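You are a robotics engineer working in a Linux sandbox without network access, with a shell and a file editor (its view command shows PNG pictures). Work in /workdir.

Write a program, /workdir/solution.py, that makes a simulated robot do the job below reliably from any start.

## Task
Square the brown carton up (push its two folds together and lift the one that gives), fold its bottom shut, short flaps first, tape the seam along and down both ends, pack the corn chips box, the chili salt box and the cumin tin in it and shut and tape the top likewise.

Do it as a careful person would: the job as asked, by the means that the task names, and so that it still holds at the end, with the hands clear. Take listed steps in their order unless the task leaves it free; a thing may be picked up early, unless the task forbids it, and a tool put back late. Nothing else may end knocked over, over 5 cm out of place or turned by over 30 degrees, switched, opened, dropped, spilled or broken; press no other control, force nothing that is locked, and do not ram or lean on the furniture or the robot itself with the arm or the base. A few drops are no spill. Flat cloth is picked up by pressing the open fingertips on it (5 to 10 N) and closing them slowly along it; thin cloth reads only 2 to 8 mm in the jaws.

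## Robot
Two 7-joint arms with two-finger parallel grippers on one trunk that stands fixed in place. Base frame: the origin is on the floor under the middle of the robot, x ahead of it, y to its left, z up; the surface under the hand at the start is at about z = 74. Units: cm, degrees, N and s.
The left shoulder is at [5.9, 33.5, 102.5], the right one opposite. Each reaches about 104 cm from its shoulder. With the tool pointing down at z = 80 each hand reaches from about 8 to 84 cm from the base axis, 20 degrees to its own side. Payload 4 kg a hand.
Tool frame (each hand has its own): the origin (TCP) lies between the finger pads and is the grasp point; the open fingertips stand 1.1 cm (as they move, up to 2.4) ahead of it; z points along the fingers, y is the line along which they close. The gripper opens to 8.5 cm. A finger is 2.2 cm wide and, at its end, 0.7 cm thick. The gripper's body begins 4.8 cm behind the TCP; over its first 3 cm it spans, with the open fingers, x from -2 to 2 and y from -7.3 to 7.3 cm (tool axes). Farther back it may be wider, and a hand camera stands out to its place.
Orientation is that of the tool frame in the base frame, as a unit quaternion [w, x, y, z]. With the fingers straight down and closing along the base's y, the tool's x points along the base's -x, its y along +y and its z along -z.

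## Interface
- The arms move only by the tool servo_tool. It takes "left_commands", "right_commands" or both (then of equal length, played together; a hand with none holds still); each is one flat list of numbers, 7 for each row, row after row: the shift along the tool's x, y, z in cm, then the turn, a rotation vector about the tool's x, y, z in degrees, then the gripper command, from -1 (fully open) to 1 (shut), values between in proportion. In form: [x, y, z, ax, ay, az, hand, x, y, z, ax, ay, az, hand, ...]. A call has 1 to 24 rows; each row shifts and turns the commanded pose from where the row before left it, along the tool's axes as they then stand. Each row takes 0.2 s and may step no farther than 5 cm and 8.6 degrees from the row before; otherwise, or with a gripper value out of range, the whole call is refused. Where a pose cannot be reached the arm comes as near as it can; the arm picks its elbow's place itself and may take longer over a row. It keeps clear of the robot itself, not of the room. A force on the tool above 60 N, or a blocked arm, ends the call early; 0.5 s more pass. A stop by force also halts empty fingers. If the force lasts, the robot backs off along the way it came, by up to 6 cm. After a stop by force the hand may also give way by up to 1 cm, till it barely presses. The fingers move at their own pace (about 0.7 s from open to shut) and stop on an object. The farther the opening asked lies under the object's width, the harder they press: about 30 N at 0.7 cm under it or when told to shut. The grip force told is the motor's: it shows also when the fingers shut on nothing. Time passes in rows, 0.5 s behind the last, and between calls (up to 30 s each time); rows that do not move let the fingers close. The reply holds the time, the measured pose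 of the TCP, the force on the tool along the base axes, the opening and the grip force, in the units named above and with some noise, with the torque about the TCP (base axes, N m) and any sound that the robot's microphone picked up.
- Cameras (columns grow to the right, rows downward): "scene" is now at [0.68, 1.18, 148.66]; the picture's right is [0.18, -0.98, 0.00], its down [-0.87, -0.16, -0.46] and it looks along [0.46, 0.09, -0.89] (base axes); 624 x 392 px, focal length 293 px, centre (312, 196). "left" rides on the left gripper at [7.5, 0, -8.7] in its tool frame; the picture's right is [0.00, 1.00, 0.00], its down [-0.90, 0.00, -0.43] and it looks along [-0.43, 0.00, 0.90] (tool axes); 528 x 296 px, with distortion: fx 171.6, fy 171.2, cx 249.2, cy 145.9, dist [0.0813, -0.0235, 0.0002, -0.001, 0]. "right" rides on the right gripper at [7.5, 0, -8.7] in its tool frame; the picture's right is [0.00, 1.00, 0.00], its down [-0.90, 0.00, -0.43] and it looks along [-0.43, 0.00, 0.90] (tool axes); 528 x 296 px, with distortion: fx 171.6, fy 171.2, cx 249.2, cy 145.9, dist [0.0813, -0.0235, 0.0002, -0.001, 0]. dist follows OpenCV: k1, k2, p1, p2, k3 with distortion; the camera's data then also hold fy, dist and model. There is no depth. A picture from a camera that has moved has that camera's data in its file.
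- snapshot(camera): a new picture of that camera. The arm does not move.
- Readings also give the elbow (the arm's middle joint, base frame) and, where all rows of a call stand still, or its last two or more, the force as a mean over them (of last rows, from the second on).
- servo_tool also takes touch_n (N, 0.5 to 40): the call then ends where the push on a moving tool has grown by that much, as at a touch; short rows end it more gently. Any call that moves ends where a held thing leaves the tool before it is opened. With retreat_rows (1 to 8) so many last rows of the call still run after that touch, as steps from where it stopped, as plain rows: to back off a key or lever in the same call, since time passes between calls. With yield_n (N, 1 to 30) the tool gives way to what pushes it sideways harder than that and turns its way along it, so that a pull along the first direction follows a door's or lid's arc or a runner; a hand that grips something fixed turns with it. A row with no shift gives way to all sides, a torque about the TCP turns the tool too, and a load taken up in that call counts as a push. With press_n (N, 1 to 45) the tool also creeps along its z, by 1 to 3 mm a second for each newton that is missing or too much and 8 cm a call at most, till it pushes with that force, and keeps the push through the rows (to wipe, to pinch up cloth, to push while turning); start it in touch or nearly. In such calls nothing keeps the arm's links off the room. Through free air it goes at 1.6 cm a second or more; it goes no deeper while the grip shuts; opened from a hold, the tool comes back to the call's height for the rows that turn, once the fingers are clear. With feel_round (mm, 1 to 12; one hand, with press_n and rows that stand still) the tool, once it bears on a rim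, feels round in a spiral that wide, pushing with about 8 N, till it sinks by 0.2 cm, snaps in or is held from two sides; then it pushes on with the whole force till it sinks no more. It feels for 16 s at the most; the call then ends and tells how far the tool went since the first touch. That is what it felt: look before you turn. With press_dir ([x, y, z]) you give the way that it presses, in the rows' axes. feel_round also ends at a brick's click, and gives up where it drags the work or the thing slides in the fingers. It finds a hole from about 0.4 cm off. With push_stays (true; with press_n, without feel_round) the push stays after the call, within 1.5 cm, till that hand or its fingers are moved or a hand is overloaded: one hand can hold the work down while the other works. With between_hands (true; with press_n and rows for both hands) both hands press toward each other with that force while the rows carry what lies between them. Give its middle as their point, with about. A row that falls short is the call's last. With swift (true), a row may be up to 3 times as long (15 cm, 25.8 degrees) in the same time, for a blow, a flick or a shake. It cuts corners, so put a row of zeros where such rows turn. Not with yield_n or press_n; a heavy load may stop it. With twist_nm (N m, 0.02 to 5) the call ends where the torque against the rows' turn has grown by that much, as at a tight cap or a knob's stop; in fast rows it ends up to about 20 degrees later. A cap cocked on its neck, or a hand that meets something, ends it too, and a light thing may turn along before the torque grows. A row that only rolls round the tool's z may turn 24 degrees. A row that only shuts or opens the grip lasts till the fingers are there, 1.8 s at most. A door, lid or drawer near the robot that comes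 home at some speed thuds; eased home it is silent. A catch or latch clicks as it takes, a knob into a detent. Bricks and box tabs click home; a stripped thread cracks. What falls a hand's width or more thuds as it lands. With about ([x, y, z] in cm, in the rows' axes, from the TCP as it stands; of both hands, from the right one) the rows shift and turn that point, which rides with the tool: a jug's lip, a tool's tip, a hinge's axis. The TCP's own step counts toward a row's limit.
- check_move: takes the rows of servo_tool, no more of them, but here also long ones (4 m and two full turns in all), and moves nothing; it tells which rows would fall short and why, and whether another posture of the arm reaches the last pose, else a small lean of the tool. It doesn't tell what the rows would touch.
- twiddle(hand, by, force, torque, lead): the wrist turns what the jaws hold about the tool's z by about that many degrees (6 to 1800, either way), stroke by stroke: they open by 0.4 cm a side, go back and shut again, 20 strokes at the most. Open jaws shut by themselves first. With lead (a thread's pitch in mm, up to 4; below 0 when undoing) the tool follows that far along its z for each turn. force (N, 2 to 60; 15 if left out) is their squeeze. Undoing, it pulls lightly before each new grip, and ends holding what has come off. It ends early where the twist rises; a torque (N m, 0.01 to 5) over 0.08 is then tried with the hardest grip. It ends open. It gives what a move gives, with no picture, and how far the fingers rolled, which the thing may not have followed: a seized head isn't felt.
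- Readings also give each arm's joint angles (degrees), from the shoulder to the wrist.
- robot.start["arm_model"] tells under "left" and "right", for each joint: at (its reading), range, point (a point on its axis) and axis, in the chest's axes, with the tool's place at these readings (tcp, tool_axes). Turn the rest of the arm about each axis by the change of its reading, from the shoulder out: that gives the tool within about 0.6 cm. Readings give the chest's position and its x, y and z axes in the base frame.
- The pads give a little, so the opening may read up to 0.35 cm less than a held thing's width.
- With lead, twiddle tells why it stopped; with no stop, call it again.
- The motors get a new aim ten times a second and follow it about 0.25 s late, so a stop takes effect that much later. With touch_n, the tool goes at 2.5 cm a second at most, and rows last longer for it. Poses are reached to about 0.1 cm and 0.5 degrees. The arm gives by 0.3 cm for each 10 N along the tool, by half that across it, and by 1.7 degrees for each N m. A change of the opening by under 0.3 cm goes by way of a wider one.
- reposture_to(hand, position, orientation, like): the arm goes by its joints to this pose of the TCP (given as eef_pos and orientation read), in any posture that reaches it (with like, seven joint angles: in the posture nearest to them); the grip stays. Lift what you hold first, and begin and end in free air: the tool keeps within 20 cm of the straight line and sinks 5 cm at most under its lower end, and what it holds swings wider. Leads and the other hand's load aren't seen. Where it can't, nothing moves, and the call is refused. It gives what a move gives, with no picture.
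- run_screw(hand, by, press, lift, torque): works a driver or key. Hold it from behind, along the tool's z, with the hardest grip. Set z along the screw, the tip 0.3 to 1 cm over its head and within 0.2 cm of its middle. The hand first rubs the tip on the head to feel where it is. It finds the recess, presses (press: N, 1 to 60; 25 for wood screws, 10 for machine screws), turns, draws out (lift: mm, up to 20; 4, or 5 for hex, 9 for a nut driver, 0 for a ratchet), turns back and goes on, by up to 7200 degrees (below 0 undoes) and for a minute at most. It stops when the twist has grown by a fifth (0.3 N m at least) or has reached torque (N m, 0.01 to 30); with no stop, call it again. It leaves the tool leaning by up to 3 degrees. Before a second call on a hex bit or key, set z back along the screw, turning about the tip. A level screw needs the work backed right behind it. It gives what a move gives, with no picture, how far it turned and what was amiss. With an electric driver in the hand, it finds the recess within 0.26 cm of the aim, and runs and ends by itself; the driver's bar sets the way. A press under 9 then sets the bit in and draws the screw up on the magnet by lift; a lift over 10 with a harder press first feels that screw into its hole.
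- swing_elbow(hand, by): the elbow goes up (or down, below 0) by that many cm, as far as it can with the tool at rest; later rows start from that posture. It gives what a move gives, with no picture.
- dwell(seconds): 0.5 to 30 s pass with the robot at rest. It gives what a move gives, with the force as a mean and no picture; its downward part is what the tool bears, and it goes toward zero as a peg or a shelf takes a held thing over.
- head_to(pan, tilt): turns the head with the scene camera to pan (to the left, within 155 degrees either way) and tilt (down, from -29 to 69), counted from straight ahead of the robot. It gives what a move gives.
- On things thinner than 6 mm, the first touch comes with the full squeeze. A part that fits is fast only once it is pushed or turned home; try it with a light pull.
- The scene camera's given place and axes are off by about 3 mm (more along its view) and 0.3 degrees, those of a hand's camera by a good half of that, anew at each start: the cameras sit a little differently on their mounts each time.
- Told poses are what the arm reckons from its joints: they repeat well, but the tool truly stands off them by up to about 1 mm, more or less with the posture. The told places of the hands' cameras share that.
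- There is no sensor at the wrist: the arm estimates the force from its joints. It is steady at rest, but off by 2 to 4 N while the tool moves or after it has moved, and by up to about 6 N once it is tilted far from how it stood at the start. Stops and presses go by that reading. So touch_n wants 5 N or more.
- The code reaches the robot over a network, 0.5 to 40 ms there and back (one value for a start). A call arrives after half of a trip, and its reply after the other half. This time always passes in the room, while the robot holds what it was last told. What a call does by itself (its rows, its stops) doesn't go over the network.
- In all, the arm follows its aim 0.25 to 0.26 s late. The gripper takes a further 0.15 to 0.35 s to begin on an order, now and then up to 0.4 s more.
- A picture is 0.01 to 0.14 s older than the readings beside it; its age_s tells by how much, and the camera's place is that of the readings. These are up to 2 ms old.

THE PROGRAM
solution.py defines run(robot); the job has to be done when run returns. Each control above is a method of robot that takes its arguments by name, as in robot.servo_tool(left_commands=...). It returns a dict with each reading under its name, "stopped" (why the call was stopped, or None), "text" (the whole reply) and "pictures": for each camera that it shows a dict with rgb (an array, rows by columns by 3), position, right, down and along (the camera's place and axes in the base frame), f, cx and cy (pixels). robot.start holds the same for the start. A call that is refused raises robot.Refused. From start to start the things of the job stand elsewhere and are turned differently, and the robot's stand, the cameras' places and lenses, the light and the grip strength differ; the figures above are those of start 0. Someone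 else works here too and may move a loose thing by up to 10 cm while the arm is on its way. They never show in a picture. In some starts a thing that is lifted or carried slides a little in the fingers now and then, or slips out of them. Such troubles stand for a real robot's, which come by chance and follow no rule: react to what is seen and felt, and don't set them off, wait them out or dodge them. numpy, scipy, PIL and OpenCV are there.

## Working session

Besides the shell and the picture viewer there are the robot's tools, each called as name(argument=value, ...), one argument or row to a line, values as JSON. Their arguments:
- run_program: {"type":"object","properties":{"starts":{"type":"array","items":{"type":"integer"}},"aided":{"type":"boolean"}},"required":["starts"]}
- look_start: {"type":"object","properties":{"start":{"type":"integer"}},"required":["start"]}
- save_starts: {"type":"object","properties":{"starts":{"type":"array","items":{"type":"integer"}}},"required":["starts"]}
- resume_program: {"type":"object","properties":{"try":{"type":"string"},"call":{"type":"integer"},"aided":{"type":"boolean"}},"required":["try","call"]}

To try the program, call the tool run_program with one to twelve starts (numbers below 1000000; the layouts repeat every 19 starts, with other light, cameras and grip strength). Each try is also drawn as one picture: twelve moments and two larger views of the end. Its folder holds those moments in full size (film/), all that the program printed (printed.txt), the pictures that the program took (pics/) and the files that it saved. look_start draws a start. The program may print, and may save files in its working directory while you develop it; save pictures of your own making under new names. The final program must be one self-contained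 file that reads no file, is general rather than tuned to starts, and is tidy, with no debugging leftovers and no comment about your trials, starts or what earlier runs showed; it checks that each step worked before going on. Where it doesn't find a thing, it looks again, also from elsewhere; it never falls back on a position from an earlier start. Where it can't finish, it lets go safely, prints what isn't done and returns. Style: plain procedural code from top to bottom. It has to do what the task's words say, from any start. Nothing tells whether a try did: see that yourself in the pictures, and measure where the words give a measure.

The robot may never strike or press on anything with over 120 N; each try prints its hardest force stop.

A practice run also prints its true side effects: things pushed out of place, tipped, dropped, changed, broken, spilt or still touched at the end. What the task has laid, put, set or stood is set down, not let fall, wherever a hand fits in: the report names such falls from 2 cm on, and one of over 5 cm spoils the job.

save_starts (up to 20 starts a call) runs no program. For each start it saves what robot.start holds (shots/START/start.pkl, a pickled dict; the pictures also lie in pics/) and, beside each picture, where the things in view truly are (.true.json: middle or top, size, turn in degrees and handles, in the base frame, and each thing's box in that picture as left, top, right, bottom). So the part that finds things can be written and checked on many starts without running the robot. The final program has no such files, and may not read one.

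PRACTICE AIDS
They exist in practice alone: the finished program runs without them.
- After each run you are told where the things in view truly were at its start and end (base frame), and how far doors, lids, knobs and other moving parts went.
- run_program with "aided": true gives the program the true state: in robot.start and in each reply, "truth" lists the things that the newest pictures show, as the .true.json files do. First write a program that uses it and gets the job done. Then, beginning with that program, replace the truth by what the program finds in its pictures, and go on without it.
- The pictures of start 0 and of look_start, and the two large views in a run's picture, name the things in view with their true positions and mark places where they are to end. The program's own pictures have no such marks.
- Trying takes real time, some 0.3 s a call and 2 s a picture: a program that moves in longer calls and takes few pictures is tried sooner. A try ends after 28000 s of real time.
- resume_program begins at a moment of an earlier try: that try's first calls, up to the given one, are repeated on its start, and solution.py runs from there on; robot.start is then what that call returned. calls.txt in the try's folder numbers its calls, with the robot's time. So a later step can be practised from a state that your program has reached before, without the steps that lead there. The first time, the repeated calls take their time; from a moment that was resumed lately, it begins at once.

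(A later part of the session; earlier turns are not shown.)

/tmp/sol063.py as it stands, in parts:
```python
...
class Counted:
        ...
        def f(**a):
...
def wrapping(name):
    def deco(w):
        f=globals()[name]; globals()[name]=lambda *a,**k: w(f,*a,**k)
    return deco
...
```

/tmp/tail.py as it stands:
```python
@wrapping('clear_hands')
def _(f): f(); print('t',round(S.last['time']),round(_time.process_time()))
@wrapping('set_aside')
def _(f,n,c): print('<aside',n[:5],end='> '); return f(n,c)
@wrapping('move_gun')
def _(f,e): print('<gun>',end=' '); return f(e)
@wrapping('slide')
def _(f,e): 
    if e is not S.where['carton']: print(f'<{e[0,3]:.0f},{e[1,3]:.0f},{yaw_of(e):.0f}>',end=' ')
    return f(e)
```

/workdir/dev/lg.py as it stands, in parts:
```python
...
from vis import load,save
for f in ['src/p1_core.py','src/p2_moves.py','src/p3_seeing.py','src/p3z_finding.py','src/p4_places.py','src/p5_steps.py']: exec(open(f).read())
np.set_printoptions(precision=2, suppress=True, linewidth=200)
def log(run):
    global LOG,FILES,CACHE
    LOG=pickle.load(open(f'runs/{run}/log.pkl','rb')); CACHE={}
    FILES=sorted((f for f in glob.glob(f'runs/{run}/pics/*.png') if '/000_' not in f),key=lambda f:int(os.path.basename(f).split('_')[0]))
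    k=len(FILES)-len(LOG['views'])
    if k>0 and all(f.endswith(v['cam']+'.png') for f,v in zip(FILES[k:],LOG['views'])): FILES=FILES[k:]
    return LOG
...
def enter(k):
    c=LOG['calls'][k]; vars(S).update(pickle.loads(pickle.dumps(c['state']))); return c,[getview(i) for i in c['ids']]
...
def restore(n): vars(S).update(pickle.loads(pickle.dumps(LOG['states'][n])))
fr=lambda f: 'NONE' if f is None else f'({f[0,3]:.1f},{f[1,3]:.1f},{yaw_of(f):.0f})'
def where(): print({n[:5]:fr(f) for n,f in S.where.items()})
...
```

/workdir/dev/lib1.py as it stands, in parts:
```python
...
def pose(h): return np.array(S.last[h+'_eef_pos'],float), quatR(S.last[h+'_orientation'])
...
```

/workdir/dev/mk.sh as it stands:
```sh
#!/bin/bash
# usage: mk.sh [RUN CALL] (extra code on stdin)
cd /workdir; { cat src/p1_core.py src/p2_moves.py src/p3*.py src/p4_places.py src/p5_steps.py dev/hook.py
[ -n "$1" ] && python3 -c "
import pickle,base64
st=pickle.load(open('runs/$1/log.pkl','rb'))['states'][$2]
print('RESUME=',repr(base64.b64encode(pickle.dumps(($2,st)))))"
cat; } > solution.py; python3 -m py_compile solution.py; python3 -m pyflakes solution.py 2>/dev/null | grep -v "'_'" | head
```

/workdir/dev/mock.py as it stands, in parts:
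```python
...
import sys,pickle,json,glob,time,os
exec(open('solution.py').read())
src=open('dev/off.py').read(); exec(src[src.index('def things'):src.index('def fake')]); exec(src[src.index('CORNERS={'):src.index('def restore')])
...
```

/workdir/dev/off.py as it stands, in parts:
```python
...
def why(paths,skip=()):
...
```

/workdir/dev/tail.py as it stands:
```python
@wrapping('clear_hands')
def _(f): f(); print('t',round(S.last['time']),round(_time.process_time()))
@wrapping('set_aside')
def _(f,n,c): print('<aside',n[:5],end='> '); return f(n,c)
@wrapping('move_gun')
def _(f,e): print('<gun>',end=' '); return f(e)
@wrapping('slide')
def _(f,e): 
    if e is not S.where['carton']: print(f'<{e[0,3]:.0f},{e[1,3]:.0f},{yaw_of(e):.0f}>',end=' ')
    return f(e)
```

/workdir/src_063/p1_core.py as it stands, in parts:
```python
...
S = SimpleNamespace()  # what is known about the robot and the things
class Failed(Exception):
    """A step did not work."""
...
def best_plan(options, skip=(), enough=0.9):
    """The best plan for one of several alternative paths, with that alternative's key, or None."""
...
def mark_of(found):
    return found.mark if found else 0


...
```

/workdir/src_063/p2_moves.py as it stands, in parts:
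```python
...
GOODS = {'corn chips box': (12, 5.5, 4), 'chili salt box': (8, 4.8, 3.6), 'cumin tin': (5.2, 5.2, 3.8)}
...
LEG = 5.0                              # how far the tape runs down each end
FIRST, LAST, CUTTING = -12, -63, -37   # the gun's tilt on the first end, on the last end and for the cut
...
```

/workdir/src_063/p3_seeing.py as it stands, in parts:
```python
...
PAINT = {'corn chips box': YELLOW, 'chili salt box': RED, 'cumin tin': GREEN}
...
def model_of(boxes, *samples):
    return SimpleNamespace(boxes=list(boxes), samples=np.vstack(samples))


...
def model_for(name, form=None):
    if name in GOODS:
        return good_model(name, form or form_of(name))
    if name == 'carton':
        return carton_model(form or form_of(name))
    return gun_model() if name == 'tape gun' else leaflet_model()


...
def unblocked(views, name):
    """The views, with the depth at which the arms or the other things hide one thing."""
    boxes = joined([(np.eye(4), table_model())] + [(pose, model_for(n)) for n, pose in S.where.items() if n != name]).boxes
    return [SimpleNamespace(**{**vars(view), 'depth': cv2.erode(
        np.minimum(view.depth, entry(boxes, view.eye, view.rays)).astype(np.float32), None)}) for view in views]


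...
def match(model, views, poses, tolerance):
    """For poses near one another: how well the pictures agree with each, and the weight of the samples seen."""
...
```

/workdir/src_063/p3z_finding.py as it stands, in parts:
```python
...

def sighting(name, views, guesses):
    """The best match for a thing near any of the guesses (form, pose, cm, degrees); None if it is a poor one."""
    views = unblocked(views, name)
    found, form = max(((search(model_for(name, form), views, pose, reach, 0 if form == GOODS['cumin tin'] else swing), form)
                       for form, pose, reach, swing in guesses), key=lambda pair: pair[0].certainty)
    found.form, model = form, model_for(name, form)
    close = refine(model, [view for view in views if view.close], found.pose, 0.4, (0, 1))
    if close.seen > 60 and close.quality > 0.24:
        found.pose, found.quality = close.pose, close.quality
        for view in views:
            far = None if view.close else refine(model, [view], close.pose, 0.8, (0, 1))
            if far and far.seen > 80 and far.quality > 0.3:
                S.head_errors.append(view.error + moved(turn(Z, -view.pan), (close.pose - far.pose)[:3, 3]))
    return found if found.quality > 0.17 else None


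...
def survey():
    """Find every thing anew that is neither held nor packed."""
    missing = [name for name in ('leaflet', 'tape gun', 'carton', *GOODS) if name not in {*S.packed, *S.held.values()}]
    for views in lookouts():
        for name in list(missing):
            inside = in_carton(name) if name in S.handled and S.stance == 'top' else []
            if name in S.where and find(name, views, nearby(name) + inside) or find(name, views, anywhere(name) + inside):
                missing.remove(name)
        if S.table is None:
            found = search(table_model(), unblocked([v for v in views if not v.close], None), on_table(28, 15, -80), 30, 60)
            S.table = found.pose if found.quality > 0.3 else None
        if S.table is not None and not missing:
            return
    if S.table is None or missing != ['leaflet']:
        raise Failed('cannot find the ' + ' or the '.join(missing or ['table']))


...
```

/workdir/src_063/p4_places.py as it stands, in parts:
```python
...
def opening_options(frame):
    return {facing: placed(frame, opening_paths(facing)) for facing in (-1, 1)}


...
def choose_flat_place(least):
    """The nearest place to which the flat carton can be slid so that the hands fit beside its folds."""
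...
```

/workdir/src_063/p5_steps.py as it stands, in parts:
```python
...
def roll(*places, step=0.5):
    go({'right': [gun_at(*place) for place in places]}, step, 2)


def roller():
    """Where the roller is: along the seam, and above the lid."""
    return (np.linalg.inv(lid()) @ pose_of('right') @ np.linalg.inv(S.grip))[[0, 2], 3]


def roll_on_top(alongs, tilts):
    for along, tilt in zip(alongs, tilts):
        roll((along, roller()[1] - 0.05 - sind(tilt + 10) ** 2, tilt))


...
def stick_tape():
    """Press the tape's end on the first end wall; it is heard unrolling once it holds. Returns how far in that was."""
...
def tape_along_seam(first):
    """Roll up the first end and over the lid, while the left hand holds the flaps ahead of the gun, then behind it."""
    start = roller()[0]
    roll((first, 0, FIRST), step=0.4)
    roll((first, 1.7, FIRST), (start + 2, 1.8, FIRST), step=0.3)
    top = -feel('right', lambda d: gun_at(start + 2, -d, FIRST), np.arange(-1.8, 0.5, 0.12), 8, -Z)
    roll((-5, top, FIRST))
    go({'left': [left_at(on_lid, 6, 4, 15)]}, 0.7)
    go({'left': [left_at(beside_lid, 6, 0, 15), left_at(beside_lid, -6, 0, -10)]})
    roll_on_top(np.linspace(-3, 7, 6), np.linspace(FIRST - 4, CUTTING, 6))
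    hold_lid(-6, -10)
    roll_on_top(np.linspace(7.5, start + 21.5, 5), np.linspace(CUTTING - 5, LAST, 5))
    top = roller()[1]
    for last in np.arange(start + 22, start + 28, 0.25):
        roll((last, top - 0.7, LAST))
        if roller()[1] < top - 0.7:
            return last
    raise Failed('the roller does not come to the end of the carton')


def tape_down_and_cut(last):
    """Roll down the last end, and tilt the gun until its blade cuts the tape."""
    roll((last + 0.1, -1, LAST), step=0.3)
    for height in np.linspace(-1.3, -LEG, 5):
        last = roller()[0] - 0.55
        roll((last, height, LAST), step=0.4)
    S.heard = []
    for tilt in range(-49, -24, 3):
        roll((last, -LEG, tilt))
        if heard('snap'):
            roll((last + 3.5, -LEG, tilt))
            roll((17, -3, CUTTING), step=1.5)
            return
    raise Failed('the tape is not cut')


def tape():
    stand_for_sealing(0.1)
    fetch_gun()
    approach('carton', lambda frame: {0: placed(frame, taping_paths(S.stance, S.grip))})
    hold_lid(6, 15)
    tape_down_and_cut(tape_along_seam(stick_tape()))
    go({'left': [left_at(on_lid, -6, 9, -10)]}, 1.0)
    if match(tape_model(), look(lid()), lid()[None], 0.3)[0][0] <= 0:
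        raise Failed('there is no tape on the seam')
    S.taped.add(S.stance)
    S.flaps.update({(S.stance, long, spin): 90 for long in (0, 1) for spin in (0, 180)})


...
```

View /workdir/view/a.png

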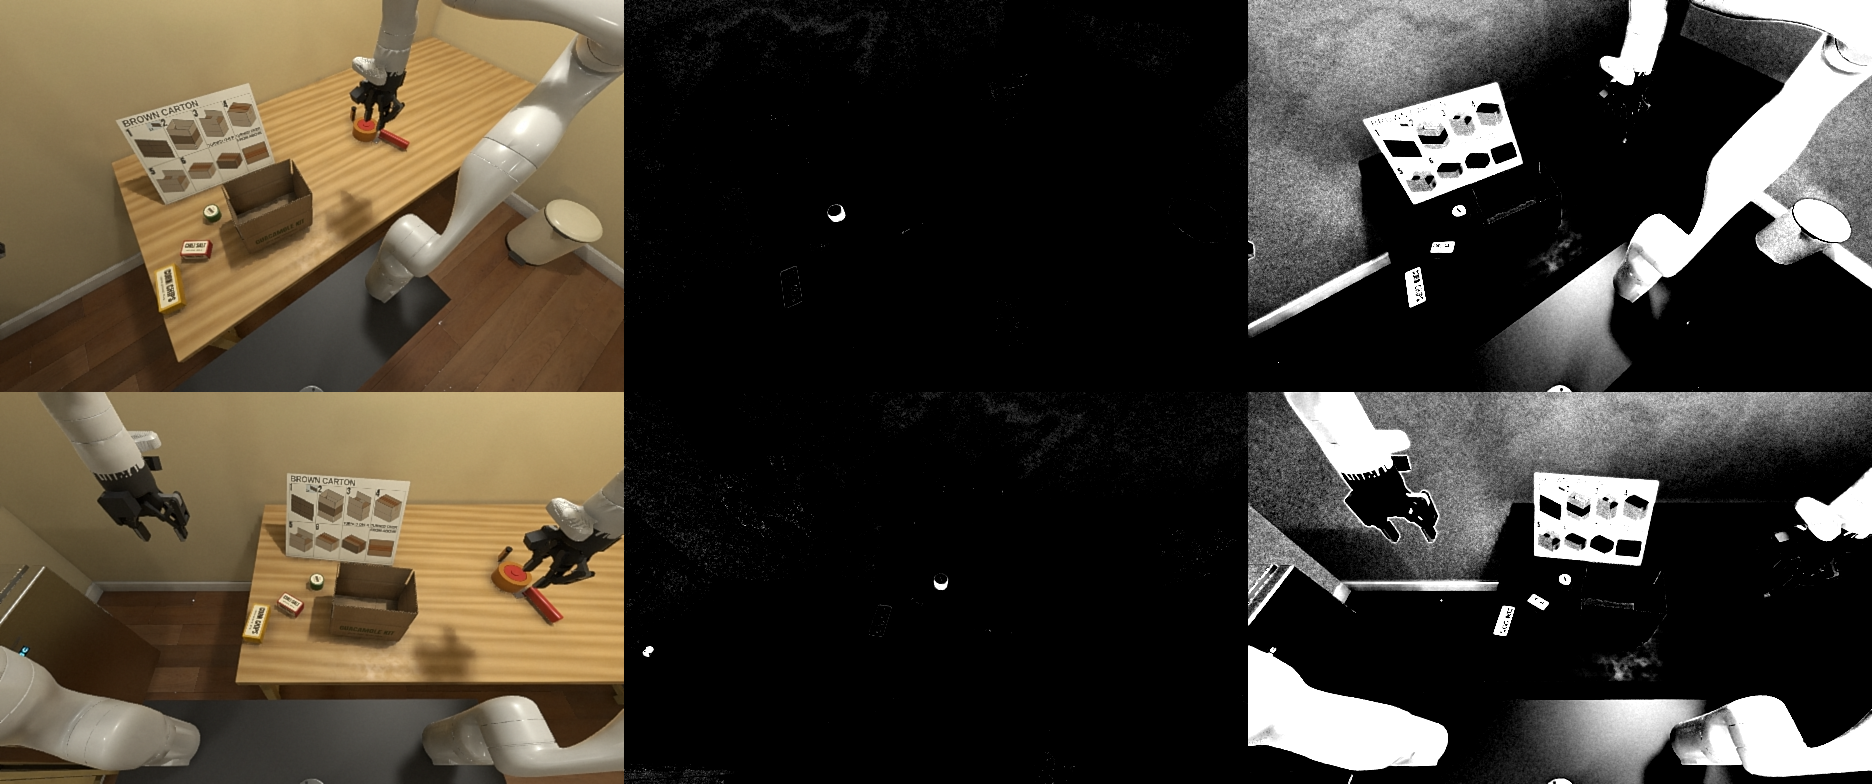

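```bash
cd /workdir; cat > /tmp/st.py <<'EOF'
exec(open('dev/lg.py').read())
import collections
D=collections.defaultdict(list)
for run in sorted(os.listdir('runs')):
    if run[:3] in('062','063'):
        L=log(run)
        for k,c in enumerate(L['calls']):
            r=c['r']
            if r and c['name'] in GOODS:
                e=np.linalg.norm((r.pose-c['true'])[:2,3]) if c['true'] is not None else 0
                c,V=enter(k); V=unblocked(V,c['name']); m=model_for(c['name'],r.form)
                own=m.samples[(m.samples[:,6]==PAINT[c['name']])&(m.samples[:,7]>0)]
                s,n=match(model_of(m.boxes,own),V,r.pose[None],0.3)
                D[c['name'],e>3].append((round(float(s[0]/(n[0]+15)),2),int(n[0]),run[4:]+f'c{k}'))
for k,v in sorted(D.items()):
    v.sort(); print(k,len(v),v[:8],'median',v[len(v)//2][:2])
EOF
time python3 /tmp/st.py
```

```text
('chili salt box', np.False_) 41 [(-0.03, 182, 'start43c30'), (-0.02, 170, 'start40c4'), (0.0, 106, 'start43c21'), (-0.0, 106, 'start43c4'), (0.01, 185, 'start25c60'), (0.03, 106, 'start20c4'), (0.04, 185, 'start43c51'), (0.06, 106, 'start25c36')] median (0.16, 116)
('corn chips box', np.False_) 39 [(0.0, 262, 'start40c3'), (0.03, 326, 'start29c18'), (0.04, 254, 'start43c71'), (0.06, 325, 'start29c24'), (0.07, 256, 'start43c29'), (0.07, 325, 'start29c30'), (0.11, 254, 'start43c50'), (0.12, 269, 'start43c61')] median (0.23, 131)
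('cumin tin', np.False_) 31 [(0.24, 100, 'start29c5'), (0.25, 175, 'start40c5'), (0.26, 100, 'start43c5'), (0.29, 102, 'start25c37'), (0.29, 102, 'start25c43'), (0.3, 102, 'start25c49'), (0.3, 203, 'start29c20'), (0.32, 78, 'start40c46')] median (0.37, 80)
('cumin tin', np.True_) 6 [(-0.13, 16, 'start43c23'), (-0.13, 16, 'start43c54'), (-0.12, 15, 'start43c31'), (-0.11, 11, 'start43c52'), (-0.11, 11, 'start43c63'), (-0.1, 10, 'start43c73')] median (-0.11, 11)
real	0m45.972s
user	0m45.792s
sys	0m0.611s
```

```bash
cd /workdir; python3 - <<'EOF'
import re
p='src/p5_steps.py'; s=open(p).read()
old=s[s.index("    roll_on_top(np.linspace(7.5, start + 21.5, 5)"):s.index("    for height in np.linspace(-1.3, -LEG, 5):")]
new='''    roll_on_top(np.linspace(7.5, start + 21.5, 5), np.linspace(CUTTING - 5, LAST, 5))
    return start + 22


def tape_round_edge(along):
    """Roll off the lid: outward while the card holds the roller back, downward while it does not."""
    height = roller()[1] - 0.7
    while along < 16:
        roll((along, height, LAST))
        if np.any(roller() - (along, height) > (0.7, 0.2)):
            along += 0.25
        elif height > -0.8:
            height -= 0.35
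        else:
            return
    raise Failed('the roller does not come to the end of the carton')


def tape_down_and_cut():
    """Roll down the last end, and tilt the gun until its blade cuts the tape."""
'''
s=s.replace(old,new).replace("np.linspace(-1.3, -LEG, 5)","np.linspace(-1.4, -LEG, 5)")
s=s.replace('''    tape_down_and_cut(tape_along_seam(stick_tape()))
''','''    tape_round_edge(tape_along_seam(stick_tape()))
    S.taped.add(S.stance)
    S.flaps.update({(S.stance, long, spin): 90 for long in (0, 1) for spin in (0, 180)})
    tape_down_and_cut()
''')
s=s.replace('''        raise Failed('there is no tape on the seam')
    S.taped.add(S.stance)
    S.flaps.update({(S.stance, long, spin): 90 for long in (0, 1) for spin in (0, 180)})
''','''        raise Failed('there is no tape on the seam')
''')
open(p,'w').write(s)
p='src/p3z_finding.py'; s=open(p).read()
s=s.replace('''def sighting(name, views, guesses):''','''def shows_paint(name, model, views, pose):
    """Whether the pictures show the colour of one of the goods where it should be."""
    own = model.samples[(model.samples[:, 6] == PAINT[name]) & (model.samples[:, 7] > 0)]
    score, seen = match(model_of(model.boxes, own), views, pose[None], 0.3)
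    return score[0] > -0.15 * seen[0]


def sighting(name, views, guesses):''')
s=s.replace('''    found.form, model = form, model_for(name, form)
''','''    found.form, model = form, model_for(name, form)
    if name in GOODS and not shows_paint(name, model, views, found.pose):
        return None
''')
s=s.replace('''    """Find every thing anew that is neither held nor packed."""''','''    """Find every thing anew that is neither held nor packed; a hidden one counts as where it was last seen."""''')
s=s.replace('''    if S.table is None or missing != ['leaflet']:
        raise Failed('cannot find the ' + ' or the '.join(missing or ['table']))''','''    missing = [name for name in missing if name not in (*S.where, 'leaflet')] + ['table'] * (S.table is None)
    if missing:
        raise Failed('cannot find the ' + ' or the '.join(missing))''')
open(p,'w').write(s)
EOF
dev/mk.sh 063_start43 161 <<'EOF'
@wrapping('attempt')
def _(f,what,step,*a): f(what,step,1); raise SystemExit
@wrapping('tape_round_edge')
def _(f,a): VERBOSE[0]=2; f(a)
@wrapping('tape_down_and_cut')
def _(f):
    try: f()
    finally:
        VERBOSE[0]=0
        for c in ('right','left','scene'): S.robot.snapshot(camera=c)
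EOF
```

```text
(no output)
```

resume_program(
  try="063_start43",
  call=161,
)

```text
start 43: the program ran to its end; ended at 532 s after 113 calls; force stops 0; side effects: tape gun is still touched; picture: runs/065_start43/film.png
truly, at the start (base frame, cm): brown carton middle [40.7, -16.7, 74.2], turned -109.0 degrees; corn chips box middle [39.2, 17.3, 76.0], turned 171.0 degrees; brown carton inside top [36.5, -15.3, 81.8], turned -109.0 degrees; chili salt box middle [41.3, 6.3, 75.8], turned -124.0 degrees; cumin tin middle [55.6, -2.1, 75.9], turned 13.0 degrees; brown carton back top flap middle [44.3, -33.8, 75.1], turned to 0.0 degrees (shut 90.0, open 0.0); brown carton front top flap middle [49.1, -19.6, 74.2], turned to 0.0 degrees (shut 90.0, open 0.0); brown carton left top flap middle [49.9, -16.2, 74.8], turned to 0.0 degrees (shut 90.0, open 0.0); brown carton left wall middle [41.8, -13.4, 74.8], turned to 2.0 degrees (shut 90.0, open 0.0); carton leaflet middle [76.6, -12.0, 87.3], turned -97.0 degrees; brown carton back wall middle [35.9, -30.9, 75.1], turned to 178.0 degrees (shut 90.0, open 0.0); brown carton left bottom flap middle [33.8, -10.7, 74.8], turned to 0.0 degrees (shut 90.0, open 0.0); brown carton back bottom flap middle [27.4, -28.1, 75.1], turned to 0.0 degrees (shut 90.0, open 0.0); brown carton front bottom flap middle [32.3, -13.9, 74.2], turned to 0.0 degrees (shut 90.0, open 0.0); red tape gun middle [55.2, -48.6, 76.9], turned -1.0 degrees
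truly, at the end (base frame, cm): brown carton middle [34.1, -10.7, 86.6], turned -132.0 degrees; corn chips box middle [39.2, 17.3, 76.0], turned 171.0 degrees; brown carton inside top [39.8, -15.8, 91.1], turned -132.0 degrees; chili salt box middle [41.3, 6.3, 75.8], turned -124.0 degrees; cumin tin middle [55.6, -2.1, 75.9], turned 13.0 degrees; red tape gun middle [25.6, -31.3, 103.0], turned 48.0 degrees; brown carton left bottom flap middle [45.1, -10.1, 91.1], turned to 93.3 degrees (shut 90.0, open 0.0); brown carton front bottom flap middle [36.9, -13.2, 91.7], turned to 90.4 degrees (shut 90.0, open 0.0); brown carton back bottom flap middle [43.1, -17.8, 91.7], turned to 90.4 degrees (shut 90.0, open 0.0); brown carton left wall middle [47.5, -7.2, 86.6], turned to 92.4 degrees (shut 90.0, open 0.0); brown carton right bottom flap middle [35.0, -20.9, 91.2], turned to 91.7 degrees (shut 90.0, open 0.0); brown carton back wall middle [46.0, -20.4, 86.6], turned to 87.6 degrees (shut 90.0, open 0.0); brown carton right wall middle [32.6, -23.9, 86.6], turned to 92.4 degrees (shut 90.0, open 0.0); brown carton front top flap middle [34.1, -10.7, 77.8], turned to 0.5 degrees (shut 90.0, open 0.0); brown carton right top flap middle [32.6, -23.9, 78.2], turned to 0.0 degrees (shut 90.0, open 0.0); carton leaflet middle [76.6, -12.0, 87.3], turned -97.0 degrees
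truly, parts that move: brown carton back top flap turns from 90 (shut) to 0 (open) degrees: 0 at the start, 0 to 2.1 on the way, 1.9 at the end; brown carton front top flap turns from 90 (shut) to 0 (open) degrees: 0 at the start, -0.4 to 1 on the way, 0.5 at the end; brown carton left top flap turns from 90 (shut) to 0 (open) degrees: 0 at the start, 0 to 0 on the way, -0 at the end; brown carton left wall turns from 90 (shut) to 0 (open) degrees: 2 at the start, 2 to 92.4 on the way, 92.4 at the end; brown carton back wall turns from 90 (shut) to 0 (open) degrees: 178 at the start, 87.6 to 178 on the way, 87.6 at the end; brown carton left bottom flap turns from 90 (shut) to 0 (open) degrees: 0 at the start, 0 to 93.3 on the way, 93.3 at the end; brown carton back bottom flap turns from 90 (shut) to 0 (open) degrees: 0 at the start, 0 to 90.5 on the way, 90.4 at the end; brown carton front bottom flap turns from 90 (shut) to 0 (open) degrees: 0 at the start, 0 to 90.4 on the way, 90.4 at the end
ttb#161 [stuck -10.5 nudge 0.0]    r [  9.9   0.6 -63. ] [9.5 1.3] [-0.6  2.5  5.3] 11
   r [ 10.2   0.6 -63. ] [9.8 1.3] [-3.1  2.7  5.4] 12
   r [ 10.4   0.6 -63. ] [10.   1.3] [-2.   1.4  5.2] 12
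   r [ 10.7   0.6 -63. ] [10.2  1.3] [-2.   1.4  5.9] 12
   r [ 10.9   0.6 -63. ] [10.5  1.3] [-2.3  1.   4.5] 12
   r [ 11.2   0.6 -63. ] [10.8  1.3] [-0.6  1.2  5.9] 12
   r [ 11.4   0.6 -63. ] [11.1  1.3] [-2.   1.6  5.9] 12
   r [ 11.7   0.6 -63. ] [11.4  1.3] [-2.1  1.   5.7] 12
   r [ 11.9   0.6 -63. ] [11.7  1.2] [2.5 1.7 5.4] 12
   r [ 12.2   0.6 -63. ] [12.3  0.6] [ 1.9  2.  -0.9] 12
   r [ 12.2   0.3 -63. ] [12.3  0.6] [6.3 1.7 4.9] 12
   r [ 12.4   0.3 -63. ] [12.5  0.4] [4.2 3.1 0.4] 12
   r [ 12.4  -0.1 -63. ] [12.7 -0.4] [ 3.1  2.  -3.3] 13
   r [ 12.4  -0.4 -63. ] [12.7 -0.6] [ 3.8  1.8 -3.2] 13
   r [ 12.4  -0.8 -63. ] [12.7 -1. ] [ 2.8  1.1 -2.6] 13
   r [ 12.4  -1.1 -63. ] [12.6 -1.3] [ 2.5  1.1 -2.2] 13
   r [ 12.1  -1.4 -63. ] [12.5 -1.8] [ 5.5  0.8 -2. ] 14
   r [ 12.   -2.3 -63. ] [12.5 -2.7] [ 6.2  2.4 -1.9] 14
   r [ 11.9  -3.2 -63. ] [12.4 -3.6] [ 6.2  1.7 -0.2] 15
   r [ 11.9  -4.1 -63. ] [12.4 -4.6] [ 6.9  1.1 -1.5] 15
   r [ 11.9  -5.  -63. ] [12.4 -5.5] [ 6.6  1.7 -1.1] 15
   r [ 11.9  -5.  -49. ] [12.3 -5.3] [ 3.5  1.3 -4.9] 0
   r [ 11.9  -5.  -46. ] [12.3 -5.3] [ 4.5  3.  -3.8] 0
   r [ 11.9  -5.  -43. ] [12.4 -5.3] [ 4.7  1.3 -2.9] 1
   r [ 15.4  -5.  -43. ] [15.3 -5. ] [-1.5  2.1 -2.6] 1
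   r [ 17  -3 -37] [17. -3.] [ 0.2  2.8 -3.9] 1
```

```bash
cd /workdir; dev/mk.sh < dev/tail.py; sed -i "s/^exec(open('solution.py').read())/exec(open(os.environ.get('SOL','solution.py')).read())/" dev/mock.py; OMP_NUM_THREADS=1 python3 dev/mock.py 5 | tail -5; cp solution.py /tmp/sol066.py; (SOL=/tmp/sol066.py OMP_NUM_THREADS=1 nice python3 dev/mock.py $(seq 19 56) > /tmp/mock066.txt 2>&1 &)
```

```text
layout 5: ftt#0 stcu#6 ttbu#28 ftsbf#47 <40,-15,-130> ftlbf#91 ttb#118 [stuck -11.2 nudge 0.0] tttu#185 <39,-21,-96> stf#252 <38,-15,-120> ptccb#297 ptcsb#322 ptct#340 ftstf#355 <40,-15,-130> ftltf#400 ttt#431 [stuck -11.2 nudge 0.0] pttgb#501 cth#509 t 1110 19
The carton is packed and taped shut.
18s sim 1110
```

run_program(
  starts=[46,47,49,50],
  aided=true,
)

```text
start 46: the program ran to its end; ended at 1701 s after 876 calls; force stops 0; side effects: none; picture: runs/066_start46/film.png
truly, at the start (base frame, cm): brown carton middle [42.1, -14.5, 74.2], turned -97.0 degrees; corn chips box middle [37.6, 10.8, 76.0], turned -92.0 degrees; brown carton inside top [37.7, -14.0, 81.8], turned -97.0 degrees; chili salt box middle [60.5, 5.3, 75.8], turned 12.0 degrees; cumin tin middle [48.0, 2.6, 75.9], turned 152.0 degrees; brown carton back top flap middle [49.1, -30.5, 75.1], turned to 0.0 degrees (shut 90.0, open 0.0); brown carton back wall middle [40.3, -29.4, 75.1], turned to 178.0 degrees (shut 90.0, open 0.0); red tape gun middle [58.7, -51.3, 76.9], turned 3.0 degrees; brown carton front top flap middle [50.9, -15.6, 74.2], turned to 0.0 degrees (shut 90.0, open 0.0); brown carton back bottom flap middle [31.5, -28.4, 75.1], turned to 0.0 degrees (shut 90.0, open 0.0); brown carton left top flap middle [51.0, -12.1, 74.8],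 turned to 0.0 degrees (shut 90.0, open 0.0); brown carton left wall middle [42.5, -11.1, 74.8], turned to 2.0 degrees (shut 90.0, open 0.0); brown carton front bottom flap middle [33.3, -13.5, 74.2], turned to 0.0 degrees (shut 90.0, open 0.0); brown carton left bottom flap middle [34.1, -10.0, 74.8], turned to 0.0 degrees (shut 90.0, open 0.0); carton leaflet middle [83.8, -14.6, 87.3], turned -95.0 degrees
truly, at the end (base frame, cm): brown carton middle [46.4, -19.9, 79.2], turned -126.0 degrees; brown carton right top flap middle [36.0, -21.1, 83.8], turned to 92.0 degrees (shut 90.0, open 0.0); brown carton right wall middle [33.6, -24.1, 79.2], turned to 91.4 degrees (shut 90.0, open 0.0); red tape gun middle [58.9, -51.4, 76.9], turned 1.0 degrees; brown carton front top flap middle [43.3, -17.6, 84.3], turned to 90.4 degrees (shut 90.0, open 0.0); brown carton back top flap middle [37.3, -12.7, 84.3], turned to 90.4 degrees (shut 90.0, open 0.0)
truly, parts that move: brown carton back top flap turns from 90 (shut) to 0 (open) degrees: 0 at the start, -99.2 to 90.4 on the way, 90.4 at the end; brown carton back wall turns from 90 (shut) to 0 (open) degrees: 178 at the start, 46.9 to 178 on the way, 88.6 at the end; brown carton front top flap turns from 90 (shut) to 0 (open) degrees: 0 at the start, -97.2 to 90.4 on the way, 90.4 at the end; brown carton back bottom flap turns from 90 (shut) to 0 (open) degrees: 0 at the start, 0 to 90.5 on the way, 90 at the end; brown carton left top flap turns from 90 (shut) to 0 (open) degrees: 0 at the start, 0 to 152.9 on the way, 92.7 at the end; brown carton left wall turns from 90 (shut) to 0 (open) degrees: 2 at the start, 2 to 133.1 on the way, 91.4 at the end; brown carton front bottom flap turns from 90 (shut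) to 0 (open) degrees: 0 at the start, 0 to 90.4 on the way, 90 at the end; brown carton left bottom flap turns from 90 (shut) to 0 (open) degrees: 0 at the start, 0 to 155.8 on the way, 91.3 at the end
ftt#0 stcu#10 ttbu#61 ftsbf#91 <40,-15,-130> [96] [96] ftlbf#147 [56] [56] ttb#181 [stuck -11.0 nudge 0.0] tttu#287 <42,-21,-96> stf#383 <38,-15,-120> [-56] [-56] ptccb#436 ptcsb#472    ! chili salt box moved [ 7.2 -6.7  0. ] #479
   FAIL #481 pick_up < move_good < pack
pack the chili salt box: the chili salt box is not between the fingers
<aside cumin> <aside chili> <38,-15,-130> ptct#608 ftstf#640 <40,-15,-130> [92] [92] ftltf#694 [52] [52] ttt#735 [stuck -11.0 nudge 0.0] pttgb#847 cth#866 t 1701 280
The carton is packed and taped shut.

start 47: the program ran to its end; ended at 1686 s after 930 calls; force stops 0; side effects: none; picture: runs/066_start47/film.png
truly, at the start (base frame, cm): brown carton middle [51.8, -14.3, 74.2], turned -88.0 degrees; corn chips box middle [32.9, -2.1, 76.0], turned -3.0 degrees; brown carton inside top [47.4, -14.4, 81.8], turned -88.0 degrees; chili salt box middle [38.0, 6.2, 75.8], turned -1.0 degrees; cumin tin middle [52.2, 7.2, 75.9], turned -15.0 degrees; brown carton back bottom flap middle [43.6, -29.6, 75.1], turned to 0.0 degrees (shut 90.0, open 0.0); brown carton back wall middle [52.5, -29.2, 75.1], turned to 178.0 degrees (shut 90.0, open 0.0); brown carton back top flap middle [61.3, -28.9, 75.1], turned to 0.0 degrees (shut 90.0, open 0.0); brown carton front bottom flap middle [43.0, -14.6, 74.2], turned to 0.0 degrees (shut 90.0, open 0.0); brown carton left bottom flap middle [43.2, -11.1, 74.8], turned to 0.0 degrees (shut 90.0, open 0.0); red tape gun middle [51.9, -46.2, 76.9], turned -13.0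 degrees; brown carton left wall middle [51.7, -10.8, 74.8], turned to 2.0 degrees (shut 90.0, open 0.0); brown carton front top flap middle [60.7, -13.9, 74.2], turned to 0.0 degrees (shut 90.0, open 0.0); brown carton left top flap middle [60.2, -10.4, 74.8], turned to 0.0 degrees (shut 90.0, open 0.0)
truly, at the end (base frame, cm): brown carton middle [47.7, -20.0, 79.2], turned -128.0 degrees; red tape gun middle [52.2, -46.3, 76.9], turned -13.0 degrees; brown carton right top flap middle [37.3, -21.1, 83.8], turned to 91.6 degrees (shut 90.0, open 0.0); brown carton right wall middle [34.9, -24.0, 79.2], turned to 91.3 degrees (shut 90.0, open 0.0); brown carton front top flap middle [44.7, -17.7, 84.3], turned to 90.4 degrees (shut 90.0, open 0.0); brown carton back top flap middle [38.8, -12.7, 84.3], turned to 90.4 degrees (shut 90.0, open 0.0)
truly, parts that move: brown carton back bottom flap turns from 90 (shut) to 0 (open) degrees: 0 at the start, 0 to 90.4 on the way, 90 at the end; brown carton back wall turns from 90 (shut) to 0 (open) degrees: 178 at the start, 46.5 to 178 on the way, 88.7 at the end; brown carton back top flap turns from 90 (shut) to 0 (open) degrees: 0 at the start, -97.7 to 90.4 on the way, 90.4 at the end; brown carton front bottom flap turns from 90 (shut) to 0 (open) degrees: 0 at the start, 0 to 90.5 on the way, 90 at the end; brown carton left bottom flap turns from 90 (shut) to 0 (open) degrees: 0 at the start, 0 to 149.3 on the way, 89.7 at the end; brown carton left wall turns from 90 (shut) to 0 (open) degrees: 2 at the start, 2 to 133.5 on the way, 91.3 at the end; brown carton front top flap turns from 90 (shut) to 0 (open) degrees: 0 at the start, -97.1 to 90.4 on the way, 90.4 at the end; brown carton left top flap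 turns from 90 (shut) to 0 (open) degrees: 0 at the start, 0 to 152.1 on the way, 92.5 at the end
ftt#0 stcu#10    FAIL #43 approach < square_up
square the carton up: the arms cannot work on the carton where it is
<gun>    grip #68 [ 0.5 -0.  -1.8] [0.  6.6 0. ]
ttbu#143 <42,-24,-96> ftsbf#191 <42,-18,-130> [100] [96] ftlbf#244 [56] [56] ttb#278 [stuck -11.0 nudge 0.0] tttu#392 <42,-24,-96> stf#491 <41,-27,-120>    see carton c42 #545 top q0.29 s298 err [-0.  -0.2] -3
[-56] [-56] ptccb#545 ptcsb#583 ptct#624 ftstf#657 <42,-15,-130> [92] [92] ftltf#701 [52] [56] ttt#737    grip #752 [ 0.5 -0.  -1.5] [ 0.  4. -0.]
[stuck -10.8 nudge 0.0] pttgb#864 <gun>    grip #894 [ 0.6 -0.  -2.2] [-0.   7.9 -0. ]
cth#919 t 1686 134
The carton is packed and taped shut.

start 49: the program ran to its end; ended at 1543 s after 844 calls; force stops 0; side effects: none; picture: runs/066_start49/film.png
truly, at the start (base frame, cm): brown carton middle [36.0, -11.1, 74.2], turned -64.0 degrees; corn chips box middle [37.9, 11.5, 76.0], turned -123.0 degrees; brown carton inside top [32.0, -13.1, 81.8], turned -64.0 degrees; chili salt box middle [56.2, 13.9, 75.8], turned -120.0 degrees; cumin tin middle [55.8, 22.9, 75.9], turned -86.0 degrees; brown carton back top flap middle [50.6, -20.6, 75.1], turned to 0.0 degrees (shut 90.0, open 0.0); brown carton back wall middle [42.6, -24.5, 75.1], turned to 178.0 degrees (shut 90.0, open 0.0); brown carton back bottom flap middle [34.7, -28.5, 75.1], turned to 0.0 degrees (shut 90.0, open 0.0); red tape gun middle [45.1, -44.3, 76.9], turned 8.0 degrees; brown carton front top flap middle [43.9, -7.2, 74.2], turned to 0.0 degrees (shut 90.0, open 0.0); carton leaflet middle [76.5, -17.3, 87.3], turned -90.0 degrees; brown carton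 left top flap middle [42.0, -4.2, 74.8], turned to 0.0 degrees (shut 90.0, open 0.0); brown carton left wall middle [34.4, -8.0, 74.8], turned to 2.0 degrees (shut 90.0, open 0.0); brown carton front bottom flap middle [28.0, -15.0, 74.2], turned to 0.0 degrees (shut 90.0, open 0.0); brown carton left bottom flap middle [26.8, -11.7, 74.8], turned to 0.0 degrees (shut 90.0, open 0.0)
truly, at the end (base frame, cm): brown carton middle [45.7, -20.3, 79.2], turned -128.0 degrees; red tape gun middle [45.3, -44.3, 76.9], turned 20.0 degrees; brown carton right top flap middle [35.2, -21.3, 83.8], turned to 92.1 degrees (shut 90.0, open 0.0); brown carton right wall middle [32.8, -24.2, 79.2], turned to 90.8 degrees (shut 90.0, open 0.0); brown carton front top flap middle [42.7, -17.9, 84.3], turned to 90.4 degrees (shut 90.0, open 0.0); brown carton back top flap middle [36.8, -13.0, 84.3], turned to 90.4 degrees (shut 90.0, open 0.0)
truly, parts that move: brown carton back top flap turns from 90 (shut) to 0 (open) degrees: 0 at the start, -98 to 90.4 on the way, 90.4 at the end; brown carton back wall turns from 90 (shut) to 0 (open) degrees: 178 at the start, 46.3 to 178 on the way, 89.2 at the end; brown carton back bottom flap turns from 90 (shut) to 0 (open) degrees: 0 at the start, 0 to 90.5 on the way, 90 at the end; brown carton front top flap turns from 90 (shut) to 0 (open) degrees: 0 at the start, -97.6 to 90.4 on the way, 90.4 at the end; brown carton left top flap turns from 90 (shut) to 0 (open) degrees: 0 at the start, 0 to 152 on the way, 92.3 at the end; brown carton left wall turns from 90 (shut) to 0 (open) degrees: 2 at the start, 2 to 133.7 on the way, 90.8 at the end; brown carton front bottom flap turns from 90 (shut) to 0 (open) degrees: 0 at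 the start, 0 to 90.5 on the way, 90 at the end; brown carton left bottom flap turns from 90 (shut) to 0 (open) degrees: 0 at the start, 0 to 153.3 on the way, 89.9 at the end
ftt#0 stcu#13 <gun> ttbu#99 <42,-18,-96> ftsbf#145 <40,-15,-130> [96] [92] ftlbf#197 [56] [56] ttb#231 [stuck -11.0 nudge 0.0] tttu#348 <42,-18,-96> stf#446 <38,-15,-120> [-56] [-56] ptccb#500 ptcsb#539 ptct#572 ftstf#605 <40,-15,-130> [92] [92] ftltf#660 [52] [52] ttt#699 [stuck -10.5 nudge 0.0] pttgb#813 cth#833 t 1542 116
The carton is packed and taped shut.

start 50: the program ran to its end; ended at 1472 s after 793 calls; force stops 0; side effects: none; picture: runs/066_start50/film.png
truly, at the start (base frame, cm): brown carton middle [37.6, -9.8, 74.2], turned -87.0 degrees; corn chips box middle [33.7, 19.5, 76.0], turned 68.0 degrees; brown carton inside top [33.2, -10.1, 81.8], turned -87.0 degrees; chili salt box middle [46.6, 15.7, 75.8], turned -68.0 degrees; cumin tin middle [57.3, 13.7, 75.9], turned -43.0 degrees; brown carton back top flap middle [47.3, -24.4, 75.1], turned to 0.0 degrees (shut 90.0, open 0.0); carton leaflet middle [72.4, -14.9, 87.3], turned -85.0 degrees; brown carton back wall middle [38.4, -24.8, 75.1], turned to 178.0 degrees (shut 90.0, open 0.0); red tape gun middle [51.0, -48.2, 76.9], turned 0.0 degrees; brown carton front top flap middle [46.5, -9.4, 74.2], turned to 0.0 degrees (shut 90.0, open 0.0); brown carton left top flap middle [45.9, -5.9, 74.8], turned to 0.0 degrees (shut 90.0, open 0.0); brown carton back bottom flap middle [29.5, -25.3, 75.1], turned to 0.0 degrees (shut 90.0, open 0.0); brown carton left wall middle [37.4, -6.3, 74.8], turned to 2.0 degrees (shut 90.0, open 0.0); brown carton front bottom flap middle [28.7,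 -10.3, 74.2], turned to 0.0 degrees (shut 90.0, open 0.0); brown carton left bottom flap middle [29.0, -6.8, 74.8], turned to 0.0 degrees (shut 90.0, open 0.0)
truly, at the end (base frame, cm): brown carton middle [45.9, -20.1, 79.2], turned -129.0 degrees; red tape gun middle [51.1, -48.2, 76.9], turned -1.0 degrees; brown carton right top flap middle [35.3, -21.0, 83.8], turned to 92.4 degrees (shut 90.0, open 0.0); brown carton right wall middle [32.9, -24.0, 79.2], turned to 90.2 degrees (shut 90.0, open 0.0); brown carton front top flap middle [42.9, -17.7, 84.3], turned to 90.5 degrees (shut 90.0, open 0.0); brown carton back top flap middle [37.0, -12.8, 84.3], turned to 90.5 degrees (shut 90.0, open 0.0)
truly, parts that move: brown carton back top flap turns from 90 (shut) to 0 (open) degrees: 0 at the start, -96.9 to 90.5 on the way, 90.5 at the end; brown carton back wall turns from 90 (shut) to 0 (open) degrees: 178 at the start, 46.9 to 178 on the way, 89.8 at the end; brown carton front top flap turns from 90 (shut) to 0 (open) degrees: 0 at the start, -99.2 to 90.5 on the way, 90.5 at the end; brown carton left top flap turns from 90 (shut) to 0 (open) degrees: 0 at the start, 0 to 151.1 on the way, 92.8 at the end; brown carton back bottom flap turns from 90 (shut) to 0 (open) degrees: 0 at the start, 0 to 90.5 on the way, 90 at the end; brown carton left wall turns from 90 (shut) to 0 (open) degrees: 2 at the start, 2 to 133.1 on the way, 90.2 at the end; brown carton front bottom flap turns from 90 (shut) to 0 (open) degrees: 0 at the start, 0 to 90.6 on the way, 90 at the end; brown carton left bottom flap turns from 90 (shut) to 0 (open) degrees: 0 at the start, 0 to 149.8 on the way, 89.7 at the end
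ftt#0 stcu#13 ttbu#38 <42,-18,-96> ftsbf#92 <40,-15,-130> [92] [92] ftlbf#145 [56] [72] ttb#181 [stuck -10.8 nudge 0.0] tttu#288 <42,-18,-96> stf#387 <38,-15,-130> [-56] [-56] ptccb#441 ptcsb#483 ptct#509 ftstf#542 <40,-15,-130> [92] [92] ftltf#588 [52] [48] ttt#626 [stuck -10.8 nudge 0.0] pttgb#741    FAIL #744 check_loads < reposture < travel < take_up < lay_gun < return_gun
put the tape gun back: the tape gun has slipped from the right hand
<gun> cth#791 t 1472 122
The carton is packed and taped shut.
```

View /workdir/runs/066_start50/film.png

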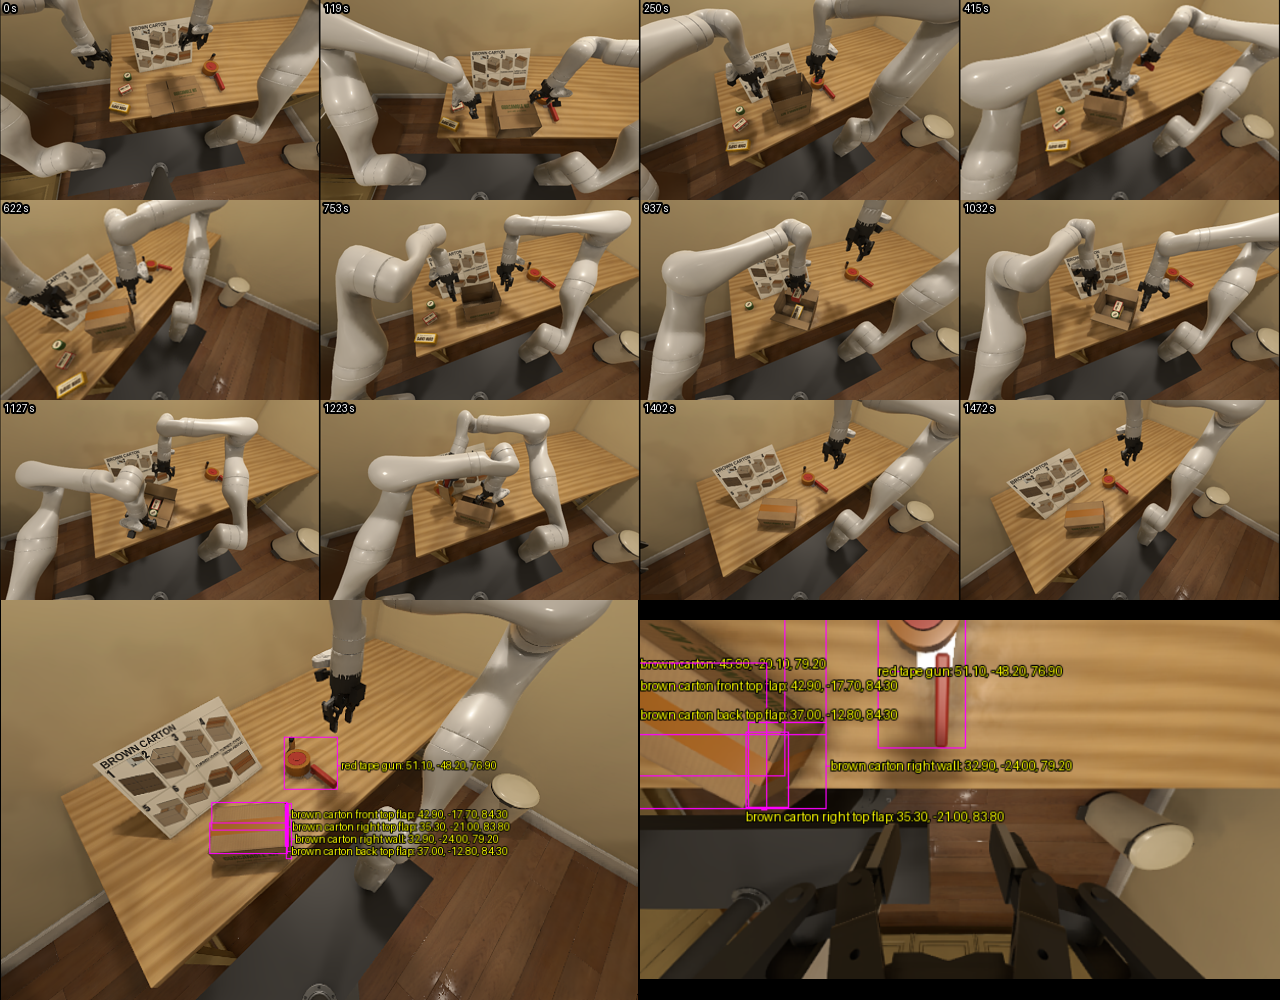

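```bash
cd /workdir; python3 - <<'EOF'
import re
t=open('/tmp/mock066.txt').read()
for b in t.split('layout ')[1:]:
    n=b.split(':')[0]; ok='is packed' in b
    extra=re.findall(r'<aside \w+|<gun>|REACH \w+',b); fails=[l for l in b.split('\n') if re.match(r'[a-z ]+: ',l)]
    print(n,'ok' if ok else 'FAILED',b.strip().split('\n')[-1],extra,fails[:3])
EOF
```

```text
19 ok 19s sim 1105 [] []
20 ok 19s sim 1124 [] []
21 ok 36s sim 1141 [] []
22 ok 57s sim 1174 ['<gun>', '<gun>'] []
23 ok 18s sim 1116 [] []
24 ok 16s sim 1103 [] []
25 ok 18s sim 1102 [] []
26 ok 20s sim 1119 [] []
27 ok 17s sim 1069 [] []
28 ok 24s sim 1174 ['<gun>', '<gun>'] []
29 FAILED 156s sim 152 ['<gun>', '<gun>', '<gun>', '<gun>'] ['square the carton up: there is no place to work on the carton', 'square the carton up: there is no place to work on the carton', 'square the carton up: there is no place to work on the carton']
30 ok 17s sim 1137 ['<gun>'] []
31 ok 63s sim 1175 [] []
32 ok 18s sim 1154 [] []
33 ok 56s sim 1254 ['<aside corn', '<aside chili', '<aside cumin'] []
34 ok 20s sim 1195 [] []
35 ok 41s sim 1217 ['<aside chili', '<aside cumin'] []
36 ok 18s sim 1126 [] []
37 ok 17s sim 1131 [] []
38 ok 31s sim 1132 [] []
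39 ok 18s sim 1169 ['<gun>'] []
40 ok 27s sim 1163 [] []
41 ok 342s sim 1252 ['<aside chili', '<aside corn', '<aside cumin'] []
42 ok 16s sim 1141 [] []
43 ok 16s sim 1103 [] []
44 ok 15s sim 1106 [] []
45 ok 17s sim 1135 [] []
46 ok 15s sim 1112 [] []
47 ok 21s sim 1155 ['<gun>'] []
48 FAILED 164s sim 166 ['<gun>', '<gun>', '<gun>', '<gun>'] ['square the carton up: there is no place to work on the carton', 'square the carton up: there is no place to work on the carton', 'square the carton up: there is no place to work on the carton']
49 ok 17s sim 1149 ['<gun>'] []
50 ok 17s sim 1126 [] []
51 ok 17s sim 1100 ['<gun>'] []
52 ok 20s sim 1185 [] []
53 ok 20s sim 1201 [] []
54 ok 20s sim 1159 [] []
55 ok 18s sim 1135 [] []
56 ok 75s sim 1183 [] []
```

```bash
cd /workdir; grep -n "def why" -A22 dev/off.py | head -40; cat > /tmp/st.py <<'EOF'
exec(open('dev/lg.py').read())
log('066_start47'); restore(10); where(); print(mark_of(best_plan(opening_options(S.where['carton']), ['carton']))); e=choose_flat_place(.5); print(fr(e),mark_of(best_plan(opening_options(e), ['carton'])))
restore(-43); where(); print(mark_of(best_plan(opening_options(S.where['carton']), ['carton'])))
for k,p in opening_options(S.where['carton']).items(): why(p,['carton'])
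for c in LOG['calls'][6:12]: print(c['name'],c['n'],fr(c['r'].pose),fr(c['true']))
EOF
python3 /tmp/st.py
```

```text
13:def why(paths,skip=()):
14-    out=[]
15-    for h,path in subdivide(paths,3,7).items():
16-        q=postures(h,path[0][0]); 
17-        if not len(q): out.append(h[0]+':nostart'); continue
18-        tr=[q]; er=[]
19-        for p,_ in path[1:]:
20-            q,e=step_toward(h,step_toward(h,q,p)[0],p); tr.append(q); er.append(e)
21-        tr=np.array(tr); er=np.max(er,0); a=S.arm[h]; M=np.minimum(tr-a.low,a.high-tr); m=M.min((0,2))
22-        b,r=arm_balls(h,tr,[j for _,j in path]); R=free_room(b,r,skip); room=R.min(0)
23-        i=np.argmax(np.minimum(m/5,room)-10*er); t,j=np.unravel_index(M[:,i].argmin(),M[:,i].shape)
24-        k=R[:,i].argmin(); B=b[k,i]; parts={'table':B[:,2]-r-TABLE_Z+.6,'box':box_gap(B[:,None],r[:,None],skip),'self':np.array([[99]*9+[ball_gap(B[:6],r[:6],B[[n]],r[[n]]) for n in range(9,len(r))]][0])}
25-        w=min(parts,key=lambda w:parts[w].min()); kb=f'{parts[w].argmin()}{w}'
26-        out.append(f'{h[0]}: m{m[i]:.0f} j{j+1}={tr[t,i,j]:.0f}@{t}/{len(tr)} room{room[i]:.1f}@{k} ball{kb} err{er[i]:.1f} step{np.abs(np.diff(tr[:,i],axis=0)).max():.0f}')
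27-    return ' | '.join(out)
28-NAMES={'carton':'brown carton','tape gun':'red tape gun','leaflet':'carton leaflet',**{n:n for n in GOODS}}
29-def world(s):
30-    th=fake(s); S.shape=dict(SHAPES)
31-    if s==1: th['carton leaflet']=dict(centre=[93,-13],yaw=-82)
32-    if s==18: th['carton leaflet']=dict(centre=[86,-26],yaw=-79)
33-    if s==10 and 'red tape gun' not in th: th['red tape gun']=dict(centre=[89,-30],yaw=40)
34-    for n,t in NAMES.items():
35-        if t in th: S.where[n]=on_table(*th[t]['centre'][:2],th[t]['yaw'])
{'leafl': '(84.8,-12.9,-80)', 'tape ': '(51.8,-46.4,-14)', 'carto': '(51.8,-14.1,-87)', 'corn ': '(32.7,-1.6,-4)', 'chili': '(37.8,6.7,-2)', 'cumin': '(52.1,7.8,0)'}
0
(60.1,-10.1,-81) 0.7479440680068984
{'leafl': '(84.8,-12.9,-80)', 'tape ': '(51.8,-46.4,-14)', 'carto': '(58.3,-10.8,-84)', 'corn ': '(32.7,-1.6,-4)', 'chili': '(37.8,6.7,-2)', 'cumin': '(52.1,7.8,0)'}
0
carton 28 (51.8,-14.0,-87) (51.8,-14.3,-88)
carton 43 (58.3,-10.8,-84) (58.3,-11.2,-84)
leaflet 57 (84.4,-12.6,-80) NONE
tape gun 57 (52.0,-46.2,-13) (51.9,-46.2,-13)
carton 57 (57.7,-11.0,-84) (58.3,-11.2,-84)
corn chips box 57 (32.9,-1.7,-3) (32.9,-2.1,-3)
```

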